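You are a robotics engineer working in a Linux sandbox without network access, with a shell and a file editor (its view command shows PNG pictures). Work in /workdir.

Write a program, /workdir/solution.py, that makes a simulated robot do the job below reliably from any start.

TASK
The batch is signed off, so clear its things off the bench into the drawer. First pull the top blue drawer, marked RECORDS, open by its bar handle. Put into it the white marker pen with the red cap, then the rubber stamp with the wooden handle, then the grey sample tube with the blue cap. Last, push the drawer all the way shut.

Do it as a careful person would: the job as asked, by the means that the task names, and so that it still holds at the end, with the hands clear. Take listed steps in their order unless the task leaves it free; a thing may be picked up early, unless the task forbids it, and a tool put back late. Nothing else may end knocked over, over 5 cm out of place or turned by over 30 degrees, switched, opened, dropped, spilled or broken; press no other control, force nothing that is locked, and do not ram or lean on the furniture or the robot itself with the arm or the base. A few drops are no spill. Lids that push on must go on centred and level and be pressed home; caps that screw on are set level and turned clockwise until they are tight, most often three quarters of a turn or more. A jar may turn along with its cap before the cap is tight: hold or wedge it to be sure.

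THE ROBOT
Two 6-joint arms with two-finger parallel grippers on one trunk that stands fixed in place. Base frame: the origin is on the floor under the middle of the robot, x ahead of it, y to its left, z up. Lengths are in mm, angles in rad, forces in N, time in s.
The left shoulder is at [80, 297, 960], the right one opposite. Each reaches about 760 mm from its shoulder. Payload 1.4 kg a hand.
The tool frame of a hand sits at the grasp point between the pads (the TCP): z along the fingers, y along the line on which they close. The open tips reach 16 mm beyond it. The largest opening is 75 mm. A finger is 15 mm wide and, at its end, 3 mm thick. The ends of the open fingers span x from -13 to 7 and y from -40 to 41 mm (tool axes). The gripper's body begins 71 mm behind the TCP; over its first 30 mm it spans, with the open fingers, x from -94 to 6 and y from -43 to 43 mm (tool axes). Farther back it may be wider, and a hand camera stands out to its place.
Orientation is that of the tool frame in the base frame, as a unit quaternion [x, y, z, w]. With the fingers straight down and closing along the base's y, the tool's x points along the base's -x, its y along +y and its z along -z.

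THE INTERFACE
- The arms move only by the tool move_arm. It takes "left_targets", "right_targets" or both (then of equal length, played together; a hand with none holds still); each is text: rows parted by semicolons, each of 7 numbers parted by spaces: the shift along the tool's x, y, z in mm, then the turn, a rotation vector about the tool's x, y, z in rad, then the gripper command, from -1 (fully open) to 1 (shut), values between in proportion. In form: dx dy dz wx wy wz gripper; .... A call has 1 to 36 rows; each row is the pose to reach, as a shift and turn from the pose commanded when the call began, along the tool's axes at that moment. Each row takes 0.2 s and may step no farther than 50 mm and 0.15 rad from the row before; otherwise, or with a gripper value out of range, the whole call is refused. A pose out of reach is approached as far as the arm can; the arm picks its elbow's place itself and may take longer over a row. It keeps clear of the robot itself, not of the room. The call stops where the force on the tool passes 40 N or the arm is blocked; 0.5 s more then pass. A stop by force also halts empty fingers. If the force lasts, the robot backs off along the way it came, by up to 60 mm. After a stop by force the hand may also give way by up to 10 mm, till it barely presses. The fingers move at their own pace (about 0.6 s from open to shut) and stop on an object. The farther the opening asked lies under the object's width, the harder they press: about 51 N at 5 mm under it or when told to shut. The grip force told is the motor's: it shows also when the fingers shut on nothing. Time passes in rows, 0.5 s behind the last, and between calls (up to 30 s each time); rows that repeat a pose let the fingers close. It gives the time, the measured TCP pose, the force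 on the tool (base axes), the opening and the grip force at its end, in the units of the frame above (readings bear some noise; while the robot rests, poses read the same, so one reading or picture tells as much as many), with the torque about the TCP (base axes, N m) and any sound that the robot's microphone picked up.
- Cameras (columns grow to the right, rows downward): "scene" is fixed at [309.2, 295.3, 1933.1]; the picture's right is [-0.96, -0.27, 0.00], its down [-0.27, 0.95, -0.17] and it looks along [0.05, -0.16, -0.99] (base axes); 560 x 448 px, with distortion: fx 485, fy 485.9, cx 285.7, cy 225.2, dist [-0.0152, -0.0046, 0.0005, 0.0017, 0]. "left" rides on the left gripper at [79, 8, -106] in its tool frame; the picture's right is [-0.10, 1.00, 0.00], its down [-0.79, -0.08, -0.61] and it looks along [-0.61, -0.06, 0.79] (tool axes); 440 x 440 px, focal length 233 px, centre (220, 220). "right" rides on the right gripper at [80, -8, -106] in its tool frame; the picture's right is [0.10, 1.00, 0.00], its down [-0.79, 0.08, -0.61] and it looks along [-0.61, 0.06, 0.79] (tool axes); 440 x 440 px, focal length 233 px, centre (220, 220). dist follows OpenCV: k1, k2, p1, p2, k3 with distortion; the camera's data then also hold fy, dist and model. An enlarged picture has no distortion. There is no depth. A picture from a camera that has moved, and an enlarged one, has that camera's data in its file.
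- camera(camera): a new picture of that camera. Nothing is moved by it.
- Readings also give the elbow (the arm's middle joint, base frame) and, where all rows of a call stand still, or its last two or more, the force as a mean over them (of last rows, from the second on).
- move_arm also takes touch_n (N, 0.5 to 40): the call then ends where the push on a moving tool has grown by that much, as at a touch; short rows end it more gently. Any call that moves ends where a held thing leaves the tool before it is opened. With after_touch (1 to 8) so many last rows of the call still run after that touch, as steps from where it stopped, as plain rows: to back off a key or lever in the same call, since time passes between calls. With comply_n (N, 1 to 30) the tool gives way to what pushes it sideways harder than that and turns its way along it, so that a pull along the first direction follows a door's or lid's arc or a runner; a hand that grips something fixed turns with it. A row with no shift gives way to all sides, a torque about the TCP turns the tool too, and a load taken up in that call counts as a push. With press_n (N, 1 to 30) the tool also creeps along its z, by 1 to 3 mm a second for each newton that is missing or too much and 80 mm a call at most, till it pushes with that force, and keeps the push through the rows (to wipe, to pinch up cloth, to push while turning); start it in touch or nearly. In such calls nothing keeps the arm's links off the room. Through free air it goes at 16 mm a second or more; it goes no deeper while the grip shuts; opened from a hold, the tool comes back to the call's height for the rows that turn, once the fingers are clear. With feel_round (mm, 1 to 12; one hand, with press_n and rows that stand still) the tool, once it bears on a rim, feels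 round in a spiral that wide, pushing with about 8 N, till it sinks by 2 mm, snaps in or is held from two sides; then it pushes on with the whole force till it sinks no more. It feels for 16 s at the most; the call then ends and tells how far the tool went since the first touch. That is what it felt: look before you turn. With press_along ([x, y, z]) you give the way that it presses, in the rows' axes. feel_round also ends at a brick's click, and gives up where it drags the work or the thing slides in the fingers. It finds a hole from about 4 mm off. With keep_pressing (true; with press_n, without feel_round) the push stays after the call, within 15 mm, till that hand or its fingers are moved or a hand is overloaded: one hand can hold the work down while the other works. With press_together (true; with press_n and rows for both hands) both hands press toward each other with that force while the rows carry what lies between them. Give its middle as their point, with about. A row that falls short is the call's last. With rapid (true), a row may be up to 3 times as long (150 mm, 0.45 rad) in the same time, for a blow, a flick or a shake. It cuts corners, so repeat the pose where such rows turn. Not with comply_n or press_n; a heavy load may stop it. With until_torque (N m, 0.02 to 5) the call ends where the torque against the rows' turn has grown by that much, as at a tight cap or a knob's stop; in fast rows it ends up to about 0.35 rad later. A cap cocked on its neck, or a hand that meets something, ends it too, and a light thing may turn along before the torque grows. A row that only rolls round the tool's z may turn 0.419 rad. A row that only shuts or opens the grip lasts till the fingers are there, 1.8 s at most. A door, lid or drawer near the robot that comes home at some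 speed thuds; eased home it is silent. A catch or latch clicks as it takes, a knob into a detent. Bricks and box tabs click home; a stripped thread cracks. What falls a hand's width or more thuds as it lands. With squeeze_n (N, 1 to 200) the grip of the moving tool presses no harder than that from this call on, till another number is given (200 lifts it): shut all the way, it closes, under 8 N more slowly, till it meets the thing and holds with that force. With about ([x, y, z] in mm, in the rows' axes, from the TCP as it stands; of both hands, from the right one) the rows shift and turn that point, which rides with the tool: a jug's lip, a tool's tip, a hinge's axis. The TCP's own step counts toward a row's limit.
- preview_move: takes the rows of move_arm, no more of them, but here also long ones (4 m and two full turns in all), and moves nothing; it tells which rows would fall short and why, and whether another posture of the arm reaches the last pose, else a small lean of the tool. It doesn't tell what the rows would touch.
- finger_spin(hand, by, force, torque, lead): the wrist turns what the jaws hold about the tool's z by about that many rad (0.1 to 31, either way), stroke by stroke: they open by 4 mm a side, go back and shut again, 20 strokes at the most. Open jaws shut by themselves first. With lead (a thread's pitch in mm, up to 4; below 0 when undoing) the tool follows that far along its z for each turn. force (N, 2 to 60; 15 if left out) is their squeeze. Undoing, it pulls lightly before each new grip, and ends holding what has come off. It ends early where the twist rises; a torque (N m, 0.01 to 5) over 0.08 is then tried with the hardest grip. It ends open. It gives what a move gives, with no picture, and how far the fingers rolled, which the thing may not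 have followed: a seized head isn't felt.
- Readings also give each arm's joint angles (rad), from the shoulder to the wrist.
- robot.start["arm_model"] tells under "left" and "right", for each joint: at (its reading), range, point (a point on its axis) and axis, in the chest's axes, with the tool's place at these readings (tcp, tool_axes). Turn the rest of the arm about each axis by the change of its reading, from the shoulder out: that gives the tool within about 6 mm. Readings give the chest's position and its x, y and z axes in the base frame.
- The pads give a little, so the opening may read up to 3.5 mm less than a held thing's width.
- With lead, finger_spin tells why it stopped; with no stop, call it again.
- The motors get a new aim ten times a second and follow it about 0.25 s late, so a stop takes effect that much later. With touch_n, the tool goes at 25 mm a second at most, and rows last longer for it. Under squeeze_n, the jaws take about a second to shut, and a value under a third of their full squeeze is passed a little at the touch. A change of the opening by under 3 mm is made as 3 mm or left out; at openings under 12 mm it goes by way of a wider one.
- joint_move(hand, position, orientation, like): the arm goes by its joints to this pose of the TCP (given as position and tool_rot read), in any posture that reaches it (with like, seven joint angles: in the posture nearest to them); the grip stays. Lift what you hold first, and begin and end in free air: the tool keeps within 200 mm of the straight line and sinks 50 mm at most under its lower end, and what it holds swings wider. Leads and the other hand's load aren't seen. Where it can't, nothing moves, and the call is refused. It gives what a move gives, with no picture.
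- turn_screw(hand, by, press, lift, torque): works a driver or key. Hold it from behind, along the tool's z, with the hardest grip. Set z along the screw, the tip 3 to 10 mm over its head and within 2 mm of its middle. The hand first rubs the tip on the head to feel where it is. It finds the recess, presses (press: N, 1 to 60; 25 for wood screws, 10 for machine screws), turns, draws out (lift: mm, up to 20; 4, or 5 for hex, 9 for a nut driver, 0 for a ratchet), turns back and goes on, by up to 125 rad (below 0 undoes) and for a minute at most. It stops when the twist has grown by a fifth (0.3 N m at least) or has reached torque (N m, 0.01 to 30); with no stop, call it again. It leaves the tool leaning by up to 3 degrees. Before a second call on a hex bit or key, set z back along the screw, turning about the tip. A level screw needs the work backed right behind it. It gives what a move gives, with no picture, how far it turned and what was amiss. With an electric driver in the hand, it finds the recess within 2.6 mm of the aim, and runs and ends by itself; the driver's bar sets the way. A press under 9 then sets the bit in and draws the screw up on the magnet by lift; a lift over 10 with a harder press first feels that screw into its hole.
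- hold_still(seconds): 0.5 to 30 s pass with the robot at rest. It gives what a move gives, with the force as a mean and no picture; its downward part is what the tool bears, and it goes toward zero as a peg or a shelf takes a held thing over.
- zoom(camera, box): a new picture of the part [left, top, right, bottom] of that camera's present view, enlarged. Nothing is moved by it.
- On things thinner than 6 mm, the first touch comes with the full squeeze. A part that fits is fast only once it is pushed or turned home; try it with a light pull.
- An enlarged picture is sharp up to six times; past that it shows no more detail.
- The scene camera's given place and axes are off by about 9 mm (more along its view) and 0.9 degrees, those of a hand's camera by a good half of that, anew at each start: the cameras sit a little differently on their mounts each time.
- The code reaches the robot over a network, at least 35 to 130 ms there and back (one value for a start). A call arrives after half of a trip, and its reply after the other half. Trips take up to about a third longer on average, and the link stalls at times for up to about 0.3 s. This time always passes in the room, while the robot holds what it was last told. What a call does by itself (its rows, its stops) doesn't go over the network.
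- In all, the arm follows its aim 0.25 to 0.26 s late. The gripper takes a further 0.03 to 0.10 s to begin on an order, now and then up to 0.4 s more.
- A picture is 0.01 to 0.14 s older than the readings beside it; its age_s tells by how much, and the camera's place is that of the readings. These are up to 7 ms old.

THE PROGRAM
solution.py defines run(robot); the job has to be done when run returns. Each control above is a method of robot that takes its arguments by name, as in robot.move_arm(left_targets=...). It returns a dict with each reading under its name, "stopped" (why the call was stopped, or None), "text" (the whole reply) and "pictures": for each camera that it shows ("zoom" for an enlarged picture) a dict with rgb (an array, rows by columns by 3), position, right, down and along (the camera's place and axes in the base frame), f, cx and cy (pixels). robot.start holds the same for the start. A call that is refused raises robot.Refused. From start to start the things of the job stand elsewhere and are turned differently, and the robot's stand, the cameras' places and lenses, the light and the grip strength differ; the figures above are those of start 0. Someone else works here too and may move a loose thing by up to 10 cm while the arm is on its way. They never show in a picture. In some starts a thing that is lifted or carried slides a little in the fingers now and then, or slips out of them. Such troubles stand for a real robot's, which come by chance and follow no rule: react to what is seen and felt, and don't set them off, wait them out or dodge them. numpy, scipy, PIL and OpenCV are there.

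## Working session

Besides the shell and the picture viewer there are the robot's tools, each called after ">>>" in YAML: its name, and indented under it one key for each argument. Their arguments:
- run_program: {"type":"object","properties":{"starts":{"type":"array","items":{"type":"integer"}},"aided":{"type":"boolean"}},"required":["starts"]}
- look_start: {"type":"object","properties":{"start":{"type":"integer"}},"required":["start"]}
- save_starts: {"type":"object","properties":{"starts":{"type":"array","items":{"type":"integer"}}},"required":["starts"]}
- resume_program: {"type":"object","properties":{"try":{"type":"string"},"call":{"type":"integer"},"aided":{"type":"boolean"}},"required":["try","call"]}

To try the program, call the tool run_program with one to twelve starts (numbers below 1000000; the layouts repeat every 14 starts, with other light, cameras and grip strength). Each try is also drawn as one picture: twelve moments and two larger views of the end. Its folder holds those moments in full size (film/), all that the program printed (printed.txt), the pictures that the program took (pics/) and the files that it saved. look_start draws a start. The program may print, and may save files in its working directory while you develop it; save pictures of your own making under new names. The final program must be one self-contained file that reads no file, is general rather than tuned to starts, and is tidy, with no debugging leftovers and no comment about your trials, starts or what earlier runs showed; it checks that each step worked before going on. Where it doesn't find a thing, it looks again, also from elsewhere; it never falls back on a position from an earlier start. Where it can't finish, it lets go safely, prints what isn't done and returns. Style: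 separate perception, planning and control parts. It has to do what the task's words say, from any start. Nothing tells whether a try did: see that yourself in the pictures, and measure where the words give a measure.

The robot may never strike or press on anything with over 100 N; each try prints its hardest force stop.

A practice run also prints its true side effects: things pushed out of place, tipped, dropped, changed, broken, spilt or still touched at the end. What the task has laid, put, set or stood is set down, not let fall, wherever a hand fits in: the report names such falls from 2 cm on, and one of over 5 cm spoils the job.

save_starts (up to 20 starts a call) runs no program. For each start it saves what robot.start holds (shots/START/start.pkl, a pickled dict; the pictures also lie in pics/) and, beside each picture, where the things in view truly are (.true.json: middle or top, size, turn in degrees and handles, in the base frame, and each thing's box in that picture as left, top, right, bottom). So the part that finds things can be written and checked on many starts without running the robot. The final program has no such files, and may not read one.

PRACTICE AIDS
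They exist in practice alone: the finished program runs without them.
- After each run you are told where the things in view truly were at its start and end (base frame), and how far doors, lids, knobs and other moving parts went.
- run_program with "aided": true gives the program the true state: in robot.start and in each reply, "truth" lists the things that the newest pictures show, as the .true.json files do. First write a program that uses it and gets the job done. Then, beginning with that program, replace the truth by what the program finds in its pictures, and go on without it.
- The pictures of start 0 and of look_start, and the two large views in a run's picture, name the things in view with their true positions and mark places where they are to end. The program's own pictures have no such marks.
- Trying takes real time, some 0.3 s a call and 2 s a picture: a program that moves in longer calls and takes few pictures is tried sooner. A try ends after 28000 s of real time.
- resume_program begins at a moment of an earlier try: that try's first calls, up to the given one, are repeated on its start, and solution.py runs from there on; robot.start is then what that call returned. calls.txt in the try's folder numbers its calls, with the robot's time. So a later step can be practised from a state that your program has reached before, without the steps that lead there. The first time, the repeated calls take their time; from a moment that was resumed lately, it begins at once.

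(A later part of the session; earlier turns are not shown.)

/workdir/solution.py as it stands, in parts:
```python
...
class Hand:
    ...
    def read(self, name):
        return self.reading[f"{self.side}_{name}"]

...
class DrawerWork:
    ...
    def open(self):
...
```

```bash
cd /workdir; cat dev/parts/30_planning.py
```

```text
# ======================================================================================
# Planning: clearance, routes, viewpoints, the pull on the drawer, grasps and landings
# ======================================================================================

LEVERS = np.array([450, 450, 350, 220, 170, 150.0])  # mm that the hand moves per rad of each joint
JOINT_MARGIN = 0.05
TRAVEL_MARGIN, CLOSE_MARGIN, LANDING_MARGIN = 32.0, 9.0, 12.0
BACK_OFF, BAR_BACK_OFF, LIFT = 45.0, 55.0, 35.0
LEAST_OPENING, AMPLE_OPENING, BAR_GAP = 200.0, 340.0, 46.0
HOME_PUSH = 25.0  # how far the command may have to lie beyond the shut drawer
BAR_IN_HAND = shift(5, 0, 1)  # the tool, seen from the middle of its grip on the bar
GOOD_GRASP = 2.0  # a grasp with a lower score is made only if no better way is left
RANDOM = np.random.default_rng(0)


def travel(postures, others):
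    return norm((postures - others) * LEVERS, axis=-1)


@dataclass(frozen=True)
class Space:
    """What one arm has to keep clear of. Only the fingers and their load may meet the touchable items."""
    arm: ArmModel
    bench: np.ndarray
    boxes: tuple
    balls: np.ndarray
    touchable_boxes: tuple = ()
    touchable_balls: np.ndarray = field(default_factory=NO_BALLS.copy)
    gap: float = WIDEST_GAP
    load: np.ndarray = field(default_factory=NO_BALLS.copy)  # in the tool frame

    def touching(self, *boxes):
        return replace(self, boxes=tuple(box for box in self.boxes if box not in boxes),
                       touchable_boxes=self.touchable_boxes + boxes)

    def holding(self, grasp, gap):
        return replace(self, load=moved_balls(grasp.held, grasp.kind.balls), gap=gap, touchable_balls=NO_BALLS)

    def distance(self, points):
        return np.minimum.reduce([box_distance(apply(inv(self.bench), points), self.boxes),
                                  box_distance(points, ROBOT_BOXES), ball_distance(points, self.balls)])

    def clearance(self, postures):
        """The least distance to an obstacle for each posture; far below zero if it cannot be taken."""
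        flat = postures.reshape(-1, 6)
        result = np.full(len(flat), -1e3)
        usable = np.flatnonzero(joint_room(flat) > 0)
        for i in range(0, len(usable), 200):
            result[usable[i:i + 200]] = self._clearance(flat[usable[i:i + 200]])
        return result.reshape(postures.shape[:-1])

    def _clearance(self, postures):
        upper, fore, hand, tool = self.arm.body_balls(postures)
        tips = moved_balls(tool, np.r_[finger_balls(self.gap), self.load])
        body = np.concatenate([fore, hand], 1)
        every = np.concatenate([upper, body, tips], 1)
        touchable = np.minimum(box_distance(apply(inv(self.bench), body[..., :3]), self.touchable_boxes),
                               ball_distance(body[..., :3], self.touchable_balls))
        shoulder = np.broadcast_to(np.r_[self.arm.foot - (0, 0, 15), 55], (len(postures), 1, 4))
        own, end = np.concatenate([upper, shoulder], 1)[:, None], np.concatenate([hand, tips], 1)[:, :, None]
        to_itself = norm(end[..., :3] - own[..., :3], axis=-1) - end[..., 3] - own[..., 3]
        return np.minimum.reduce([(self.distance(every[..., :3]) - every[..., 3]).min(1),
                                  (touchable - body[..., 3]).min(1), to_itself.min((1, 2))])

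    def rate(self, tools):
        """For rows of tool poses to be taken in turn: their postures, joint room and clearance."""
        postures = self.arm.solve(tools)
        room = joint_room(postures).min(-1)
        clear = np.full(len(postures), -1e3)
        clear[room > JOINT_MARGIN] = self.clearance(postures[room > JOINT_MARGIN]).min(-1)
        return postures, room, clear


def free_space(world, arm, idle_balls, target=None):
    """The obstacles for an arm; the thing of the kind `target` counts as touchable."""
    balls = np.r_[world.thing_balls(k for k in world.things if k is not target), idle_balls]
    return Space(arm, world.bench, world.furniture(), balls,
                 touchable_balls=world.thing_balls(k for k in world.things if k is target))


def plan_route(space, start, goal, leeway=None, margins=(TRAVEL_MARGIN, 20.0, CLOSE_MARGIN)):
    """Postures that lead to the goal, or None. `leeway` is a further clearance, reckoned from tool poses."""
    ends = np.clip([start, goal], JOINT_LOW + 0.01, JOINT_HIGH - 0.01)
    measures = [space.clearance] + ([lambda postures: leeway(space.arm.tool(postures))] if leeway else [])
    at_ends = [measure(ends) for measure in measures]
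    for margin in margins:
        def passable(postures):
            relief = 0.2 * travel(postures[:, None], ends) - 4
            return np.all([measure(postures) >= np.minimum((there + relief).min(1), margin)
                           for measure, there in zip(measures, at_ends)], 0)

        route = search_roadmap(ends, passable, space.arm)
        if route is not None:
            return route
    return None


def roadmap_postures(ends, arm, count):
    along = ends[0] + RANDOM.uniform(0, 1, (count, 1)) * (ends[1] - ends[0])
    along[::3] = ends[RANDOM.integers(2, size=len(along[::3]))]
    size = RANDOM.uniform(0.15, 1, (count, 1))
    tools = arm.tool(along)
    moved = turn(Z, RANDOM.normal(0, 0.4, count) * size[:, 0]) @ tools
    moved[:, :3, 3] = place(tools) + size * RANDOM.normal((0, 0, 50), (110, 110, 80), (count, 3))
    return np.r_[arm.solve(moved), along + size * RANDOM.normal(0, 0.45, (count, 6))]


def search_roadmap(ends, passable, arm):
    """A roadmap search that checks only the legs of the routes that it considers."""
    def leg_is_free(a, b):
        return passable(np.linspace(a, b, int(travel(a, b) / 14) + 2)).all()

    if leg_is_free(*ends):
        return ends[1:]
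    nodes = roadmap_postures(ends, arm, 400)
    nodes = np.r_[ends, nodes[passable(nodes)][:350]]
    cost = cdist(nodes * LEVERS, nodes * LEVERS) ** 1.7
    checked = set()
    for _ in range(80):
        before = dijkstra(cost, indices=1, return_predecessors=True)[1]
        if before[0] < 0:
            return None
        path = [0]
        while path[-1] != 1:
            path.append(before[path[-1]])
        legs = set(zip(path, path[1:]))
        blocked = [(a, b) for a, b in legs - checked if not leg_is_free(nodes[a], nodes[b])]
        checked |= legs
        for a, b in blocked:
            cost[a, b] = cost[b, a] = 0
        if not blocked:
            route = [0]
            while route[-1] != 1:
                ahead = path[path.index(route[-1]) + 1:]
                route.append(next((n for n in ahead[:0:-1] if leg_is_free(nodes[route[-1]], nodes[n])), ahead[0]))
            return nodes[route[1:]]
    return None


def carrying_leeway(world, grasp):
    """Keeps a load over the bench or the drawer, where it can be picked up again, and about level."""
    def leeway(tools):
        things = tools @ grasp.held
        lean = np.arccos(np.clip(things[:, 2, :3] @ grasp.pose[2, :3], -1, 1))
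        return np.minimum(world.inset(middle_of(grasp.kind, things)), TRAVEL_MARGIN + 60 * (0.5 - lean))
    return leeway


def plan_views(space, targets, ranges, elevations, near, acceptable=None):
    """Postures from which the hand camera has all targets in the part of its picture that the fingers
    leave free, the best first."""
    count, middle, arm = 6000, targets.mean(0), space.arm
    outward = np.arctan2(*(middle - arm.foot)[1::-1])
    tools = (turn(Z, outward + RANDOM.uniform(-1.2, 1.2, count))
             @ turn(Y, np.pi / 2 + RANDOM.uniform(*elevations, count)) @ turn(Z, RANDOM.uniform(-1.7, 1.7, count)))
    sight = unit(RANDOM.uniform((-0.35, -0.6, 1), (0.35, -0.35, 1), (count, 3)))
    sight *= RANDOM.uniform(*ranges, (count, 1))
    tools[:, :3, 3] = middle - apply(tools @ arm.mount, sight[:, None])[:, 0]
    cameras = tools @ arm.mount
    seen = apply(inv(cameras), targets)
    across, down = seen[..., 0] / abs(seen[..., 2]), seen[..., 1] / abs(seen[..., 2])
    framing = np.minimum.reduce([0.9 - abs(across), down + 0.92, -0.13 - down]).min(1)
    postures = arm.solve(tools)
    keep = (framing > 0) & (joint_room(postures) > 2 * JOINT_MARGIN)
    if acceptable:
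        keep &= acceptable(place(cameras))
    score = 6 * np.minimum(framing, 0.2) - travel(postures, near) / 400
    best = np.flatnonzero(keep)[np.argsort(-score[keep])][:500]
    eyes = place(cameras[best])
    sight_lines = np.linspace(eyes, middle + 50 * unit(eyes - middle), 10)
    hidden = space.touching(OVER_THE_THINGS).distance(sight_lines).min(0) < 0
    clear = space.clearance(postures[best])
    score = np.where(hidden | (clear < 20), -np.inf, score[best] + np.minimum(clear, 45) / 20)
    return postures[best[np.argsort(-score)[:min(3, np.isfinite(score).sum())]]]


def plan_bar_views(space, frame, near):
    """Postures from which the hand camera looks in under the worktop at the drawers below a bench frame."""
    def well_in_front(eyes):
        return apply(inv(frame), eyes)[:, X] < -0.9 * (eyes[:, Z] - BAR_HEIGHTS[0])

    front = np.array([(0, -150, BAR_HEIGHTS[0]), (0, 150, BAR_HEIGHTS[0]), (0, 0, 610), (0, 0, 830)])
    return plan_views(space, apply(frame, front), (330, 520), (0.3, 1.2), near, well_in_front)


def plan_parking(space, eye, targets, shunned, near):
    """A folded posture, away from the shunned balls, that leaves the targets in the sight of a camera at `eye`."""
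    heading, out, height, pitch = combinations(np.arange(-80, 81, 10) * DEG, (190, 230, 270), (1000, 1050, 1100),
                                               np.array([55, 70, 85]) * DEG)
    tools = shift(*space.arm.foot[:2]) @ turn(Z, heading) @ shift(out, 0, height) @ turn(Y, np.pi / 2 + pitch)
    postures, _, clear = space.rate(tools[:, None])
    postures, clear = postures[clear > 0, 0], clear[clear > 0]
    sight_lines = np.linspace(targets, eye, 16).reshape(-1, 3)
    body = np.concatenate(space.arm.body_balls(postures)[:3], 1)
    aside, apart = ((ball_distance(body[..., :3], balls) - body[..., 3]).min(1)
                    for balls in (np.c_[sight_lines, np.zeros(len(sight_lines))], shunned))
    score = 3 * np.minimum(clear, 50) + 2 * np.minimum(apart, 90) + np.minimum(aside, 130) - travel(postures, near) / 30
    return postures[np.argmax(score)] if len(postures) else near


@dataclass(frozen=True)
class Pull:
    arm: ArmModel
    openings: np.ndarray
    tools: np.ndarray  # the tool on the bar at each of the openings, in the bench frame
    score: float

    def tool_at(self, opening):
        step = int(np.clip(np.searchsorted(self.openings, opening), 1, len(self.openings) - 1))
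        before, after = shift(self.openings[step - 1:step + 1]) @ self.tools[step - 1:step + 1]
        part = np.clip((opening - self.openings[step - 1]) / (self.openings[step] - self.openings[step - 1]), 0, 1)
        offset = part * (place(after) - place(before)) - (opening, 0, 0)
        return nudged(before, offset, part * rotation_vector(after @ inv(before)))

    def swept_balls(self, bench):
        postures = self.arm.solve(bench @ np.r_[self.tools[::2], self.tools[[0, -1]] @ shift(z=-BAR_BACK_OFF)])
        return np.concatenate(self.arm.body_balls(postures[joint_room(postures) > 0])[:3], 1).reshape(-1, 4)


def rate_bar_grips(space, grips, opening):
    """The merit of each grip on the bar at an opening, and whether the hand can come and go there."""
    floor, bar, front, *sides = drawer_boxes(opening)
    space = replace(space, gap=BAR_GAP, boxes=(*FURNITURE, floor, *sides)).touching(CABINETS, bar, front)
    tools = space.bench @ shift(-opening) @ grips
    _, room, clear = space.rate(tools[:, None])
    usable = (room > 1.6 * JOINT_MARGIN) & (clear > CLOSE_MARGIN)
    free = usable.copy()
    free[usable] = space.rate(tools[usable, None] @ shift(z=-BAR_BACK_OFF))[2] > CLOSE_MARGIN
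    return np.where(usable, 12 * np.minimum(room, 0.3) + np.minimum(clear, 30) / 6, -np.inf), free


def plan_pull(space):
    """How an arm draws the drawer out far and with room to spare, turning little on the bar; or None."""
    pitch, yaw, roll, along = combinations(np.arange(12, 69, 7) * DEG, np.arange(-48, 49, 8) * DEG,
                                           (-np.pi / 2, np.pi / 2), (-50, 0, 50))
    grips = (shift(0, along, BAR_HEIGHTS[0]) @ turn(Y, pitch) @ turn(Z, yaw) @ turn(Y, np.pi / 2)
             @ turn(Z, roll) @ BAR_IN_HAND)
    states = np.c_[pitch, yaw, roll, along]
    change = cdist(states, states)
    change = np.where(change < 12 * DEG, 4 * change, np.inf)
    openings = np.arange(0, AMPLE_OPENING + 1, 20)
    front = apply(space.bench @ shift(-openings), np.linspace((0, -290, 780), (0, 290, 780), 30))
    openings = openings[np.minimum.accumulate(box_distance(front, ROBOT_BOXES).min(1)) > 25]
    merit, free = rate_bar_grips(space, grips, 0)
    free &= joint_room(space.arm.solve(space.bench @ shift(HOME_PUSH) @ grips)) > JOINT_MARGIN / 2
    total = np.where(free, merit / 2 - 3 * abs(yaw) - 4 * abs(pitch - 20 * DEG) - abs(along) / 70, -np.inf)
    history, best = [], None
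    for opening in openings[1:]:
        merit, free = rate_bar_grips(space, grips, opening)
        history.append(np.argmax(total - change, 1))
        total = np.max(total - change, 1) + (merit - 8) / 12
        final = np.where(free, total + merit / 2 + opening / 20, -np.inf)
        if opening >= LEAST_OPENING and final.max() > (best.score if best else -np.inf):
            path = [np.argmax(final)]
            for before in history[::-1]:
                path.insert(0, before[path[0]])
            best = Pull(space.arm, openings[:len(path)], shift(-openings[:len(path)]) @ grips[path], final.max())
    return best


@dataclass(frozen=True)
class Grasp:
    kind: Kind
    pose: np.ndarray  # of the thing as it rests
    tool: np.ndarray
    held: np.ndarray  # the thing in the tool frame, once the fingers have shut
    gap: float        # of the fingers on their way in
    width: float
    score: float

    @property
    def loose_gap(self):
        return self.width + 22

    def following(self, pose):
        """The same grasp on the thing at a nearby pose. A standing thing is round where it is taken."""
        if stands(pose):
            tool = shift(*place(pose) - place(self.pose)) @ self.tool
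            return replace(self, pose=pose, tool=tool, held=inv(tool) @ pose)
        return replace(self, pose=pose, tool=pose @ inv(self.pose) @ self.tool)


def grasp_candidates(kind, pose):
    """Tool poses, the thing's pose in each after closing, how awkward each is, and the width to be gripped."""
    if stands(pose):
        height, width = kind.standing_grip
        rolls = np.arange(-30, 31, 15) * DEG if kind is STAMP else 0.0  # the stamp's knob is a ball
        heading, lean, roll = combinations(np.arange(0, 360, 7.5) * DEG, np.arange(-14, 78, 7) * DEG, rolls)
        tools = (shift(*apply(pose, np.array([[0, 0, height]]))[0]) @ turn(Z, heading) @ turn(Y, -lean)
                 @ POINTING_DOWN @ turn(Z, roll) @ shift(x=4))
        return tools, inv(tools) @ pose, ((lean - 10 * DEG) / (35 * DEG)) ** 2 + abs(roll) / (15 * DEG), width
    middle, half_length, width = kind.lying_grip
    along, flip, skew, lean, roll = combinations(
        np.unique(middle + half_length * np.array([-1, -0.5, 0, 0.5, 1])), (0, np.pi),
        np.arange(-44, 45, 11) * DEG, np.array([-20, -10, 0, 10, 20, 28, 35, 42]) * DEG,
        np.array([-14, -7, 0, 7, 14]) * DEG)
    centre = shift(*apply(pose, np.c_[0 * along, 0 * along, along]).T) @ turn(Z, heading_of(pose) + flip)
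    attitude = turn(X, roll) @ turn(Y, -lean) @ POINTING_DOWN
    tips = apply(attitude, np.r_[finger_corners(width, 1)[:4], finger_corners(width, -1)[:4]])
    lowest = pose[Z, 3] - rest_of(kind, pose)[Z, 3] - place(centre)[:, Z]
    aligned = shift(-tips[..., 0].mean(1), -tips[..., 1].mean(1), lowest - tips[..., 2].min(1)) @ attitude
    awkward = np.sum(np.square([skew / (20 * DEG), roll / (11 * DEG), lean / (30 * DEG), (along - middle) / 40]), 0)
    return centre @ turn(Z, skew) @ aligned, inv(centre @ aligned) @ pose, awkward, width


def lifted(tools):
    """Raised, and drawn back a little if the fingers lean."""
    back = -0.4 * LIFT * tools[..., :3, Z]
    return shift(back[..., 0], back[..., 1], LIFT) @ tools


def taking_poses(tools):
    return np.stack([tools @ shift(z=-BACK_OFF), tools @ shift(z=-BACK_OFF / 2), tools, lifted(tools)], -3)


def times_tried(world, tools):
    return sum((norm(place(tools) - place(vain), axis=1) < 25)
               & (norm(tools[:, :3, :3] - vain[:3, :3], axis=(1, 2)) < 0.4) for vain in world.vain_tools)


def plan_grasps(space, world, kind):
    """The grasps that the arm can make on a thing, the best first."""
    pose = world.things[kind]
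    tools, held, awkward, width = grasp_candidates(kind, pose)
    poses = taking_poses(tools)
    room = joint_room(space.arm.solve(poses)).min(1)
    score = 10 * np.minimum(room, 0.3) - awkward - 1.5 * times_tried(world, tools)
    order = np.argsort(-np.where(room > JOINT_MARGIN, score, -np.inf))[:min(400, np.sum(room > JOINT_MARGIN))]
    space, grasps = space.touching(*world.supports(pose)), []
    for gap, penalty in ((min(width + 45, WIDEST_GAP), 0), (width + 26, 1)):
        clear = replace(space, gap=gap).rate(poses[order])[2]
        grasps += [Grasp(kind, pose, tools[i], held[i], gap, width,
                         score[i] + min(c, 28) / 5 - penalty) for i, c in zip(order, clear) if c > CLOSE_MARGIN]
    return sorted(grasps, key=lambda grasp: -grasp.score)


def adjusted_grasp(space, world, grasp):
    """The grasp on the thing where it was last seen; None if it has moved away or the fingers have no room."""
    adjusted = grasp.following(world.things[grasp.kind])
    space = replace(space, gap=grasp.gap).touching(*world.supports(grasp.pose))
    roomy = space.clearance(space.arm.solve(taking_poses(adjusted.tool)[1:3])).min() > 3
    return adjusted if roomy and same_place(grasp.kind, adjusted.pose, grasp.pose, 15) else None


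def within_reach(world, arm, kind):
    """Whether an arm could take a thing if nothing else were in the way."""
    alone = world.without(*set(KINDS) - {kind})
    return bool(plan_grasps(free_space(alone, arm, NO_BALLS, kind), alone, kind))


@dataclass(frozen=True)
class Landing:
    pose: np.ndarray  # of the thing as it is to rest
    score: float


def leaving_poses(tools):
    return np.stack([shift(z=LIFT + 10) @ tools, tools, tools @ shift(z=-BACK_OFF)], -3)


def rate_landings(space, world, grasp, level, spots):
    """Poses of the held thing on spots (x, y in the bench frame) of a level, and their scores."""
    index, heading = combinations(np.arange(len(spots)), np.arange(0, 360, 15) * DEG)
    rest = rest_of(grasp.kind, grasp.pose)
    centred = shift(*-middle_of(grasp.kind, rest)[:2]) @ rest
    poses = world.bench @ shift(*spots[index].T, level) @ turn(Z, heading) @ centred
    tools = poses @ inv(grasp.held)
    space = space.holding(grasp, grasp.loose_gap).touching(*world.supports(poses[0]))
    postures, room, clear = space.rate(leaving_poses(tools))
    way = np.nan_to_num(travel(postures[:, 1], space.arm.solve(grasp.tool)))
    score = (np.interp(clear, (LANDING_MARGIN, 24, 48), (-2, 4, 8)) + 8 * np.minimum(room, 0.25) - way / 400
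             - 4 * times_tried(world, tools))
    return poses[clear > LANDING_MARGIN], score[clear > LANDING_MARGIN]


def plan_landing_in_drawer(space, world, grasp):
    """The best Landing for the held thing in the drawer, or None."""
    spots = np.array(combinations(np.arange(-45, FRONT_BACK - world.opening + 44, -20), np.arange(-200, 201, 33))).T
    poses, score = rate_landings(space, world, grasp, DRAWER_FLOOR, spots)
    return Landing(poses[np.argmax(score)], score.max()) if len(poses) else None


def plan_landing_on_bench(space, world, grasp):
    """A Landing on a free spot of the bench, as handy for the arm as may be; or None."""
    spots = np.array(combinations(np.arange(55, 220, 40), np.arange(0, 801, 50))).T
    poses, score = rate_landings(space, world, grasp, BENCH_TOP, spots)
    if not len(poses):
        return None
    middles = middle_of(grasp.kind, poses)
    outward = (middles - space.arm.foot)[:, :2]
    apart = ball_distance(middles, world.thing_balls(k for k in world.things if k is not grasp.kind))
    score += np.minimum(apart, 200) / 25 - abs(norm(outward, axis=1) - 380) / 30
    if not stands(grasp.pose):
        score += 4 * abs(np.sum(poses[:, :2, Z] * unit(outward), 1))
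    return Landing(poses[np.argmax(score)], score.max())


def distinct(grasps, count):
    """The best grasps that differ in how the hand leans on the thing."""
    chosen = []
    for grasp in grasps:
        up = grasp.held[:3, Z] if stands(grasp.pose) else grasp.held[:3, :3].ravel()
        if all(norm(up - other) > 0.15 for _, other in chosen):
            chosen.append((grasp, up))
    return [grasp for grasp, _ in chosen[:count]]


def plan_transfer(space, world, kind, plan_landing):
    """The best grasp that also has a landing, or None."""
    best, best_score = None, -np.inf
    for grasp in distinct(plan_grasps(space, world, kind), 6):
        if grasp.score + 9 < best_score:
            break
        landing = plan_landing(space, world, grasp)
        if landing and grasp.score + landing.score > best_score:
            best, best_score = grasp, grasp.score + landing.score
    return best


def plan_move(world, arm, idle_balls, kind):
    """The next grasp on the way to having a thing in the drawer (or None), and how to plan its landing.
    A thing in the way is set aside, and one that cannot go straight into the drawer goes by way of the bench."""
    def transfer(what, plan_landing):
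        return plan_transfer(free_space(world, arm, idle_balls, what), world, what, plan_landing)

    def best_score(*removed):
        cleared = world.without(*removed)
        grasps = plan_grasps(free_space(cleared, arm, idle_balls, kind), cleared, kind)
        return grasps[0].score if grasps else -np.inf

    direct = transfer(kind, plan_landing_in_drawer)
    if direct and direct.score > GOOD_GRASP:
        return direct, plan_landing_in_drawer
    as_it_is = best_score()
    for neighbour in [k for k in world.things if k is not kind and not world.in_drawer(k)]:
        if best_score(neighbour) > as_it_is + 2.5:
            aside = transfer(neighbour, plan_landing_on_bench)
            if aside and aside.score > min(as_it_is, GOOD_GRASP):
                return aside, plan_landing_on_bench
    if direct and direct.score > as_it_is - 4:
        return direct, plan_landing_in_drawer
    return transfer(kind, plan_landing_on_bench), plan_landing_on_bench
```

```bash
cd /workdir; grep -n -i "debug\|open(\|truth\|pickle\|imwrite" solution.py; python3 -c "import ast;ast.parse(open('solution.py').read())"; cp solution.py dev/solution_v7_final.py; md5sum solution.py
```

```text
1647:    def open(self):
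234cfdb92f77658426ac7292145301e0  solution.py
```

>>> run_program:
  starts: [182,183,184,185,186,187,188,189,190,191,192,193]

```text
start 182: the program ran to its end; ended at 231 s after 125 calls; force stops 0; side effects: none; picture: runs/023_start182/film.png
truly, at the start (base frame, mm): top right drawer middle [761.0, 188.0, 702.0], slid to 0.0 (shut 0.0, open 400.0); marker pen middle [375.0, 483.0, 859.0], turned 170.0 degrees; rubber stamp middle [497.0, 252.0, 889.0], turned -69.0 degrees; short tool tube middle [564.0, 431.0, 897.0], turned -168.0 degrees; tube cap middle [564.0, 431.0, 940.0], turned -168.0 degrees
truly, at the end (base frame, mm): top right drawer middle [761.0, 188.0, 702.0], slid to -0.0 (shut 0.0, open 400.0); rubber stamp middle [783.0, 206.0, 716.0], turned -50.0 degrees; short tool tube middle [774.0, 101.0, 724.0], turned 107.0 degrees
truly, parts that move: top right drawer slides from 0 (shut) to 400 (open) mm: 0 at the start, 0 to 335.9 on the way, -0 at the end; start key slides from 0 (shut) to 4 (open) mm: -0 at the start, -0 to -0 on the way, -0 at the end; main switch turns from 0 (shut) to 90 (open) degrees: 90 at the start, 90 to 90 on the way, 90 at the end; time dial turns from 0 (shut) to 120 (open) degrees: 0 at the start, 0 to 0 on the way, 0 at the end; second right drawer slides from 0 (shut) to 400 (open) mm: 0 at the start, 0 to 0 on the way, 0 at the end; stop key slides from 0 (shut) to 4 (open) mm: -0 at the start, -0 to -0 on the way, -0 at the end; clamp switch turns from 0 (shut) to 60 (open) degrees: 0 at the start, 0 to 0 on the way, 0 at the end; third right drawer slides from 0 (shut) to 400 (open) mm: 0 at the start, 0 to 0 on the way, 0 at the end
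The marker pen, the rubber stamp and the sample tube are in the drawer, and it is shut.

start 183: the program ran to its end; ended at 227 s after 130 calls; force stops 0; side effects: none; picture: runs/023_start183/film.png
truly, at the start (base frame, mm): top right drawer middle [761.0, 188.0, 702.0], slid to 0.0 (shut 0.0, open 400.0); marker pen middle [291.0, 528.0, 859.0], turned 7.0 degrees; rubber stamp middle [525.0, 200.0, 889.0], turned 76.0 degrees; short tool tube middle [409.0, 494.0, 897.0], turned 16.0 degrees; tube cap middle [409.0, 494.0, 940.0], turned 16.0 degrees; pulse key middle [616.0, 510.0, 909.0], slid to -0.0 (shut 0.0, open 4.0)
truly, at the end (base frame, mm): top right drawer middle [761.0, 188.0, 702.0], slid to -0.0 (shut 0.0, open 400.0); marker pen middle [681.0, 267.0, 686.0], turned -2.0 degrees; rubber stamp middle [698.0, 179.0, 716.0], turned 28.0 degrees; short tool tube middle [627.0, 354.0, 724.0], turned 47.0 degrees
truly, parts that move: top right drawer slides from 0 (shut) to 400 (open) mm: 0 at the start, 0 to 337.9 on the way, -0 at the end; pulse key slides from 0 (shut) to 4 (open) mm: -0 at the start, -0 to -0 on the way, -0 at the end; start key slides from 0 (shut) to 4 (open) mm: -0 at the start, -0 to -0 on the way, -0 at the end; main switch turns from 0 (shut) to 90 (open) degrees: 90 at the start, 90 to 90 on the way, 90 at the end; time dial turns from 0 (shut) to 120 (open) degrees: 0 at the start, 0 to 0 on the way, 0 at the end; second right drawer slides from 0 (shut) to 400 (open) mm: 0 at the start, 0 to 0 on the way, 0 at the end; stop key slides from 0 (shut) to 4 (open) mm: -0 at the start, -0 to -0 on the way, -0 at the end; clamp switch turns from 0 (shut) to 60 (open) degrees: 0 at the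 start, 0 to 0 on the way, 0 at the end
The marker pen, the rubber stamp and the sample tube are in the drawer, and it is shut.

start 184: the program ran to its end; ended at 223 s after 126 calls; force stops 0; side effects: none; picture: runs/023_start184/film.png
truly, at the start (base frame, mm): top right drawer middle [761.0, 188.0, 702.0], slid to 0.0 (shut 0.0, open 400.0); marker pen middle [372.0, 485.0, 859.0], turned 174.0 degrees; rubber stamp middle [476.0, 353.0, 889.0], turned 142.0 degrees; short tool tube middle [523.0, 269.0, 897.0], turned 48.0 degrees; tool pallet middle [417.0, 785.0, 870.0], turned -45.0 degrees; long sample mill middle [474.0, 771.0, 919.0], turned 15.0 degrees; short sample mill middle [431.0, 813.0, 899.0], turned -15.0 degrees; tube cap middle [523.0, 269.0, 940.0], turned 48.0 degrees; pulse key middle [616.0, 510.0, 909.0], slid to -0.0 (shut 0.0, open 4.0)
truly, at the end (base frame, mm): top right drawer middle [761.0, 188.0, 702.0], slid to -0.0 (shut 0.0, open 400.0); marker pen middle [664.0, 226.0, 686.0], turned 174.0 degrees; rubber stamp middle [719.0, 139.0, 716.0], turned 102.0 degrees; short tool tube middle [663.0, 322.0, 724.0], turned -12.0 degrees
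truly, parts that move: top right drawer slides from 0 (shut) to 400 (open) mm: 0 at the start, 0 to 335 on the way, -0 at the end; pulse key slides from 0 (shut) to 4 (open) mm: -0 at the start, -0 to -0 on the way, -0 at the end; start key slides from 0 (shut) to 4 (open) mm: -0 at the start, -0 to -0 on the way, -0 at the end; main switch turns from 0 (shut) to 90 (open) degrees: 90 at the start, 90 to 90 on the way, 90 at the end; time dial turns from 0 (shut) to 120 (open) degrees: 0 at the start, 0 to 0 on the way, 0 at the end; second right drawer slides from 0 (shut) to 400 (open) mm: 0 at the start, 0 to 0 on the way, 0 at the end; stop key slides from 0 (shut) to 4 (open) mm: -0 at the start, -0 to -0 on the way, -0 at the end; clamp switch turns from 0 (shut) to 60 (open) degrees: 0 at the start, 0 to 0 on the way, 0 at the end
The marker pen, the rubber stamp and the sample tube are in the drawer, and it is shut.

start 185: the program ran to its end; ended at 263 s after 149 calls; force stops 0; side effects: none; picture: runs/023_start185/film.png
truly, at the start (base frame, mm): top right drawer middle [832.0, 188.0, 702.0], slid to 0.0 (shut 0.0, open 400.0); marker pen middle [381.0, 421.0, 859.0], turned -171.0 degrees; rubber stamp middle [524.0, 392.0, 889.0], turned 30.0 degrees; short tool tube middle [525.0, 322.0, 897.0], turned 136.0 degrees; tube cap middle [525.0, 322.0, 940.0], turned 136.0 degrees
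truly, at the end (base frame, mm): top right drawer middle [832.0, 188.0, 702.0], slid to -0.0 (shut 0.0, open 400.0); marker pen middle [758.0, 221.0, 686.0], turned 161.0 degrees; short tool tube middle [811.0, 123.0, 724.0], turned 69.0 degrees
truly, parts that move: top right drawer slides from 0 (shut) to 400 (open) mm: 0 at the start, 0 to 334.1 on the way, -0 at the end; main switch turns from 0 (shut) to 90 (open) degrees: 90 at the start, 90 to 90 on the way, 90 at the end; start key slides from 0 (shut) to 4 (open) mm: -0 at the start, -0 to -0 on the way, -0 at the end; stop key slides from 0 (shut) to 4 (open) mm: -0 at the start, -0 to -0 on the way, -0 at the end; time dial turns from 0 (shut) to 120 (open) degrees: 0 at the start, 0 to 0 on the way, 0 at the end; second right drawer slides from 0 (shut) to 400 (open) mm: 0 at the start, 0 to 0 on the way, 0 at the end; third right drawer slides from 0 (shut) to 400 (open) mm: 0 at the start, 0 to 0 on the way, 0 at the end; bath key slides from 0 (shut) to 4 (open) mm: -0 at the start, -0 to -0 on the way, -0 at the end
The marker pen, the rubber stamp and the sample tube are in the drawer, and it is shut.

start 186: the program ran to its end; ended at 245 s after 138 calls; force stops 0; side effects: none; picture: runs/023_start186/film.png
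truly, at the start (base frame, mm): top right drawer middle [761.0, 188.0, 702.0], slid to 0.0 (shut 0.0, open 400.0); marker pen middle [334.0, 500.0, 859.0], turned -104.0 degrees; rubber stamp middle [467.0, 434.0, 889.0], turned -82.0 degrees; short tool tube middle [407.0, 391.0, 897.0], turned -168.0 degrees; tube cap middle [407.0, 391.0, 940.0], turned -168.0 degrees; pulse key middle [616.0, 510.0, 909.0], slid to -0.0 (shut 0.0, open 4.0)
truly, at the end (base frame, mm): top right drawer middle [761.0, 188.0, 702.0], slid to -0.0 (shut 0.0, open 400.0); marker pen middle [673.0, 247.0, 685.0], turned 177.0 degrees; rubber stamp middle [735.0, 162.0, 716.0], turned 176.0 degrees; short tool tube middle [660.0, 328.0, 724.0], turned 125.0 degrees
truly, parts that move: top right drawer slides from 0 (shut) to 400 (open) mm: 0 at the start, 0 to 337.4 on the way, -0 at the end; pulse key slides from 0 (shut) to 4 (open) mm: -0 at the start, -0 to -0 on the way, -0 at the end; main switch turns from 0 (shut) to 90 (open) degrees: 90 at the start, 90 to 90 on the way, 90 at the end; time dial turns from 0 (shut) to 120 (open) degrees: 0 at the start, 0 to 0 on the way, 0 at the end; second right drawer slides from 0 (shut) to 400 (open) mm: 0 at the start, 0 to 0 on the way, 0 at the end; start key slides from 0 (shut) to 4 (open) mm: -0 at the start, -0 to -0 on the way, -0 at the end; stop key slides from 0 (shut) to 4 (open) mm: -0 at the start, -0 to -0 on the way, -0 at the end; clamp switch turns from 0 (shut) to 60 (open) degrees: 0 at the start, 0 to 0 on the way, 0 at the end
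The marker pen, the rubber stamp and the sample tube are in the drawer, and it is shut.

start 187: the program ran to its end; ended at 263 s after 155 calls; force stops 0; side effects: none; picture: runs/023_start187/film.png
truly, at the start (base frame, mm): top right drawer middle [832.0, 118.0, 702.0], slid to 0.0 (shut 0.0, open 400.0); marker pen middle [464.0, 328.0, 859.0], turned 21.0 degrees; rubber stamp middle [607.0, 243.0, 889.0], turned 125.0 degrees; short tool tube middle [549.0, 381.0, 897.0], turned -134.0 degrees; tube cap middle [549.0, 381.0, 940.0], turned -134.0 degrees; tool pallet middle [488.0, 714.0, 870.0], turned -45.0 degrees; short sample mill middle [460.0, 785.0, 899.0], turned -45.0 degrees
truly, at the end (base frame, mm): top right drawer middle [832.0, 118.0, 702.0], slid to -0.0 (shut 0.0, open 400.0); marker pen middle [747.0, 286.0, 685.0], turned 46.0 degrees; rubber stamp middle [772.0, 153.0, 716.0], turned 73.0 degrees; short tool tube middle [701.0, 184.0, 724.0], turned 118.0 degrees
truly, parts that move: top right drawer slides from 0 (shut) to 400 (open) mm: 0 at the start, 0 to 337.3 on the way, -0 at the end; main switch turns from 0 (shut) to 90 (open) degrees: 90 at the start, 90 to 90 on the way, 90 at the end; time dial turns from 0 (shut) to 120 (open) degrees: 0 at the start, 0 to 0 on the way, 0 at the end; second right drawer slides from 0 (shut) to 400 (open) mm: 0 at the start, 0 to 0 on the way, 0 at the end; clamp switch turns from 0 (shut) to 60 (open) degrees: 0 at the start, 0 to 0 on the way, 0 at the end; reference key slides from 0 (shut) to 4 (open) mm: -0 at the start, -0 to -0 on the way, -0 at the end; start key slides from 0 (shut) to 4 (open) mm: -0 at the start, -0 to -0 on the way, -0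 at the end; stop key slides from 0 (shut) to 4 (open) mm: -0 at the start, -0 to -0 on the way, -0 at the end
The marker pen, the rubber stamp and the sample tube are in the drawer, and it is shut.

start 188: the program ran to its end; ended at 255 s after 139 calls; force stops 0; side effects: none; picture: runs/023_start188/film.png
truly, at the start (base frame, mm): top right drawer middle [655.0, 721.0, 702.0], slid to 0.0 (shut 0.0, open 400.0); marker pen middle [213.0, 598.0, 859.0], turned -163.0 degrees; rubber stamp middle [409.0, 664.0, 889.0], turned 26.0 degrees; short tool tube middle [313.0, 649.0, 897.0], turned 155.0 degrees; tube cap middle [313.0, 649.0, 940.0], turned 155.0 degrees; pulse key middle [325.0, 846.0, 909.0], slid to -0.0 (shut 0.0, open 4.0)
truly, at the end (base frame, mm): top right drawer middle [655.0, 721.0, 702.0], slid to -0.0 (shut 0.0, open 400.0); marker pen middle [590.0, 667.0, 687.0], turned 145.0 degrees; rubber stamp middle [651.0, 736.0, 716.0], turned -2.0 degrees; short tool tube middle [483.0, 636.0, 724.0], turned -153.0 degrees
truly, parts that move: top right drawer slides from 0 (shut) to 400 (open) mm: 0 at the start, 0 to 330.6 on the way, -0 at the end; pulse key slides from 0 (shut) to 4 (open) mm: -0 at the start, -0 to -0 on the way, -0 at the end; main switch turns from 0 (shut) to 90 (open) degrees: 90 at the start, 90 to 90 on the way, 90 at the end; start key slides from 0 (shut) to 4 (open) mm: -0 at the start, -0 to -0 on the way, -0 at the end; stop key slides from 0 (shut) to 4 (open) mm: -0 at the start, -0 to -0 on the way, -0 at the end; time dial turns from 0 (shut) to 120 (open) degrees: 0 at the start, 0 to 0 on the way, 0 at the end; second right drawer slides from 0 (shut) to 400 (open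) mm: 0 at the start, 0 to 0 on the way, 0 at the end; third right drawer slides from 0 (shut) to 400 (open) mm: 0 at the start, 0 to 0 on the way, 0 at the end
The marker pen, the rubber stamp and the sample tube are in the drawer, and it is shut.

start 189: the program ran to its end; ended at 258 s after 141 calls; force stops 0; side effects: none; picture: runs/023_start189/film.png
truly, at the start (base frame, mm): top right drawer middle [620.0, 330.0, 702.0], slid to 0.0 (shut 0.0, open 400.0); marker pen middle [226.0, 644.0, 859.0], turned 70.0 degrees; rubber stamp middle [470.0, 499.0, 889.0], turned -52.0 degrees; short tool tube middle [269.0, 555.0, 897.0], turned -107.0 degrees; tube cap middle [269.0, 555.0, 940.0], turned -107.0 degrees; start key middle [652.0, 234.0, 1050.0], slid to -0.0 (shut 0.0, open 4.0); pulse key middle [474.0, 651.0, 909.0], slid to -0.0 (shut 0.0, open 4.0); main switch middle [657.0, 226.0, 950.0], turned to 90.0 degrees (shut 0.0, open 90.0); stop key middle [698.0, 188.0, 1050.0], slid to -0.0 (shut 0.0, open 4.0)
truly, at the end (base frame, mm): top right drawer middle [620.0, 330.0, 702.0], slid to -0.0 (shut 0.0, open 400.0); marker pen middle [582.0, 378.0, 686.0], turned -46.0 degrees; rubber stamp middle [701.0, 256.0, 716.0], turned -135.0 degrees; short tool tube middle [577.0, 272.0, 724.0], turned -90.0 degrees
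truly, parts that move: top right drawer slides from 0 (shut) to 400 (open) mm: 0 at the start, 0 to 320.6 on the way, -0 at the end; start key slides from 0 (shut) to 4 (open) mm: -0 at the start, -0 to -0 on the way, -0 at the end; pulse key slides from 0 (shut) to 4 (open) mm: -0 at the start, -0 to -0 on the way, -0 at the end; main switch turns from 0 (shut) to 90 (open) degrees: 90 at the start, 90 to 90 on the way, 90 at the end; stop key slides from 0 (shut) to 4 (open) mm: -0 at the start, -0 to -0 on the way, -0 at the end; time dial turns from 0 (shut) to 120 (open) degrees: 0 at the start, 0 to 0 on the way, 0 at the end; reference key slides from 0 (shut) to 4 (open) mm: -0 at the start, -0 to -0 on the way, -0 at the end; clamp switch turns from 0 (shut) to 60 (open) degrees: 0 at the start, 0 to 0 on the way, 0 at the end
The marker pen, the rubber stamp and the sample tube are in the drawer, and it is shut.

start 190: the program ran to its end; ended at 237 s after 123 calls; force stops 0; side effects: none; picture: runs/023_start190/film.png
truly, at the start (base frame, mm): top right drawer middle [690.0, 330.0, 702.0], slid to 0.0 (shut 0.0, open 400.0); marker pen middle [289.0, 582.0, 859.0], turned 98.0 degrees; rubber stamp middle [346.0, 451.0, 889.0], turned 135.0 degrees; short tool tube middle [443.0, 441.0, 897.0], turned -92.0 degrees; tube cap middle [443.0, 441.0, 940.0], turned -92.0 degrees
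truly, at the end (base frame, mm): top right drawer middle [690.0, 330.0, 702.0], slid to 0.0 (shut 0.0, open 400.0); marker pen middle [595.0, 391.0, 686.0], turned -1.0 degrees; rubber stamp middle [665.0, 296.0, 716.0], turned 149.0 degrees; short tool tube middle [595.0, 462.0, 724.0], turned -165.0 degrees
truly, parts that move: top right drawer slides from 0 (shut) to 400 (open) mm: 0 at the start, 0 to 336 on the way, 0 at the end; start key slides from 0 (shut) to 4 (open) mm: -0 at the start, -0 to -0 on the way, -0 at the end; main switch turns from 0 (shut) to 90 (open) degrees: 90 at the start, 90 to 90 on the way, 90 at the end; time dial turns from 0 (shut) to 120 (open) degrees: 0 at the start, 0 to 0 on the way, 0 at the end; second right drawer slides from 0 (shut) to 400 (open) mm: 0 at the start, 0 to 0 on the way, 0 at the end; clamp switch turns from 0 (shut) to 60 (open) degrees: 0 at the start, 0 to 0 on the way, 0 at the end; stop key slides from 0 (shut) to 4 (open) mm: -0 at the start, -0 to -0 on the way, -0 at the end; reference key slides from 0 (shut) to 4 (open) mm: -0 at the start, -0 to -0 on the way, -0 at the end
The marker pen, the rubber stamp and the sample tube are in the drawer, and it is shut.

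start 191: the program ran to its end; ended at 236 s after 133 calls; force stops 0; side effects: none; picture: runs/023_start191/film.png
truly, at the start (base frame, mm): top right drawer middle [771.0, -5.0, 702.0], slid to 0.0 (shut 0.0, open 400.0); marker pen middle [626.0, 497.0, 859.0], turned -106.0 degrees; rubber stamp middle [754.0, 189.0, 889.0], turned 177.0 degrees; short tool tube middle [646.0, 373.0, 897.0], turned 157.0 degrees; tube cap middle [646.0, 373.0, 940.0], turned 157.0 degrees; clamp switch middle [723.0, -285.0, 950.0], turned to 0.0 degrees (shut 0.0, open 60.0); time dial middle [723.0, -195.0, 950.0], turned to 0.0 degrees (shut 0.0, open 120.0); park key middle [726.0, -290.0, 1050.0], slid to -0.0 (shut 0.0, open 4.0); reference key middle [726.0, -225.0, 1050.0], slid to -0.0 (shut 0.0, open 4.0); main switch middle [724.0, -105.0, 950.0], turned to 90.0 degrees (shut 0.0, open 90.0); stop key middle [726.0, -160.0, 1050.0], slid to -0.0 (shut 0.0, open 4.0); start key middle [726.0, -95.0, 1050.0], slid to -0.0 (shut 0.0, open 4.0)
truly, at the end (base frame, mm): top right drawer middle [771.0, -5.0, 702.0], slid to -0.0 (shut 0.0, open 400.0); marker pen middle [743.0, -125.0, 686.0], turned 104.0 degrees; rubber stamp middle [785.0, -41.0, 716.0], turned 141.0 degrees; short tool tube middle [738.0, 44.0, 724.0], turned 58.0 degrees; clamp switch middle [723.0, -285.0, 950.0], turned to 0.0 degrees (shut 0.0, open 60.0); park key middle [726.0, -290.0, 1050.0], slid to -0.0 (shut 0.0, open 4.0); reference key middle [726.0, -225.0, 1050.0], slid to -0.0 (shut 0.0, open 4.0); time dial middle [723.0, -195.0, 950.0], turned to 0.0 degrees (shut 0.0, open 120.0); stop key middle [726.0, -160.0, 1050.0], slid to -0.0 (shut 0.0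, open 4.0); main switch middle [724.0, -105.0, 950.0], turned to 90.0 degrees (shut 0.0, open 90.0)
truly, parts that move: top right drawer slides from 0 (shut) to 400 (open) mm: 0 at the start, 0 to 258.7 on the way, -0 at the end; clamp switch turns from 0 (shut) to 60 (open) degrees: 0 at the start, 0 to 0 on the way, 0 at the end; time dial turns from 0 (shut) to 120 (open) degrees: 0 at the start, 0 to 0 on the way, 0 at the end; park key slides from 0 (shut) to 4 (open) mm: -0 at the start, -0 to -0 on the way, -0 at the end; reference key slides from 0 (shut) to 4 (open) mm: -0 at the start, -0 to -0 on the way, -0 at the end; main switch turns from 0 (shut) to 90 (open) degrees: 90 at the start, 90 to 90 on the way, 90 at the end; stop key slides from 0 (shut) to 4 (open) mm: -0 at the start, -0 to -0 on the way, -0 at the end; start key slides from 0 (shut) to 4 (open) mm: -0 at the start, -0 to -0 on the way, -0 at the end
The marker pen, the rubber stamp and the sample tube are in the drawer, and it is shut.

start 192: the program ran to its end; ended at 267 s after 157 calls; force stops 0; side effects: none; picture: runs/023_start192/film.png
truly, at the start (base frame, mm): top right drawer middle [832.0, 471.0, 702.0], slid to 0.0 (shut 0.0, open 400.0); marker pen middle [431.0, 806.0, 859.0], turned 173.0 degrees; rubber stamp middle [489.0, 596.0, 889.0], turned 124.0 degrees; short tool tube middle [376.0, 730.0, 897.0], turned -150.0 degrees; tube cap middle [376.0, 730.0, 940.0], turned -150.0 degrees
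truly, at the end (base frame, mm): top right drawer middle [832.0, 471.0, 702.0], slid to -0.0 (shut 0.0, open 400.0); marker pen middle [932.0, 472.0, 685.0], turned 134.0 degrees; rubber stamp middle [811.0, 503.0, 716.0], turned 73.0 degrees; short tool tube middle [855.0, 405.0, 724.0], turned 152.0 degrees
truly, parts that move: top right drawer slides from 0 (shut) to 400 (open) mm: 0 at the start, 0 to 339.2 on the way, -0 at the end; main switch turns from 0 (shut) to 90 (open) degrees: 90 at the start, 90 to 90 on the way, 90 at the end; time dial turns from 0 (shut) to 120 (open) degrees: 0 at the start, 0 to 0 on the way, 0 at the end; start key slides from 0 (shut) to 4 (open) mm: -0 at the start, -0 to -0 on the way, -0 at the end; stop key slides from 0 (shut) to 4 (open) mm: -0 at the start, -0 to -0 on the way, -0 at the end; second right drawer slides from 0 (shut) to 400 (open) mm: 0 at the start, 0 to 0 on the way, 0 at the end; clamp switch turns from 0 (shut) to 60 (open) degrees: 0 at the start, 0 to 0 on the way, 0 at the end; reference key slides from 0 (shut) to 4 (open) mm: -0 at the start, -0 to -0 on the way, -0 at the end
The marker pen, the rubber stamp and the sample tube are in the drawer, and it is shut.

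start 193: the program ran to its end; ended at 261 s after 156 calls; force stops 0; side effects: none; picture: runs/023_start193/film.png
truly, at the start (base frame, mm): top right drawer middle [832.0, 471.0, 702.0], slid to 0.0 (shut 0.0, open 400.0); marker pen middle [416.0, 834.0, 859.0], turned -52.0 degrees; rubber stamp middle [655.0, 621.0, 889.0], turned 17.0 degrees; short tool tube middle [602.0, 542.0, 897.0], turned -67.0 degrees; tube cap middle [602.0, 542.0, 940.0], turned -67.0 degrees
truly, at the end (base frame, mm): top right drawer middle [832.0, 471.0, 702.0], slid to -0.0 (shut 0.0, open 400.0); marker pen middle [961.0, 426.0, 687.0], turned 161.0 degrees; rubber stamp middle [864.0, 391.0, 716.0], turned -66.0 degrees; short tool tube middle [806.0, 490.0, 724.0], turned -146.0 degrees
truly, parts that move: top right drawer slides from 0 (shut) to 400 (open) mm: 0 at the start, 0 to 338.2 on the way, -0 at the end; start key slides from 0 (shut) to 4 (open) mm: -0 at the start, -0 to -0 on the way, -0 at the end; main switch turns from 0 (shut) to 90 (open) degrees: 90 at the start, 90 to 90 on the way, 90 at the end; stop key slides from 0 (shut) to 4 (open) mm: -0 at the start, -0 to -0 on the way, -0 at the end; time dial turns from 0 (shut) to 120 (open) degrees: 0 at the start, 0 to 0 on the way, 0 at the end; reference key slides from 0 (shut) to 4 (open) mm: -0 at the start, -0 to -0 on the way, -0 at the end; clamp switch turns from 0 (shut) to 60 (open) degrees: 0 at the start, 0 to 0 on the way, 0 at the end; second right drawer slides from 0 (shut) to 400 (open) mm: 0 at the start, 0 to 0 on the way, 0 at the end
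The marker pen, the rubber stamp and the sample tube are in the drawer, and it is shut.
```

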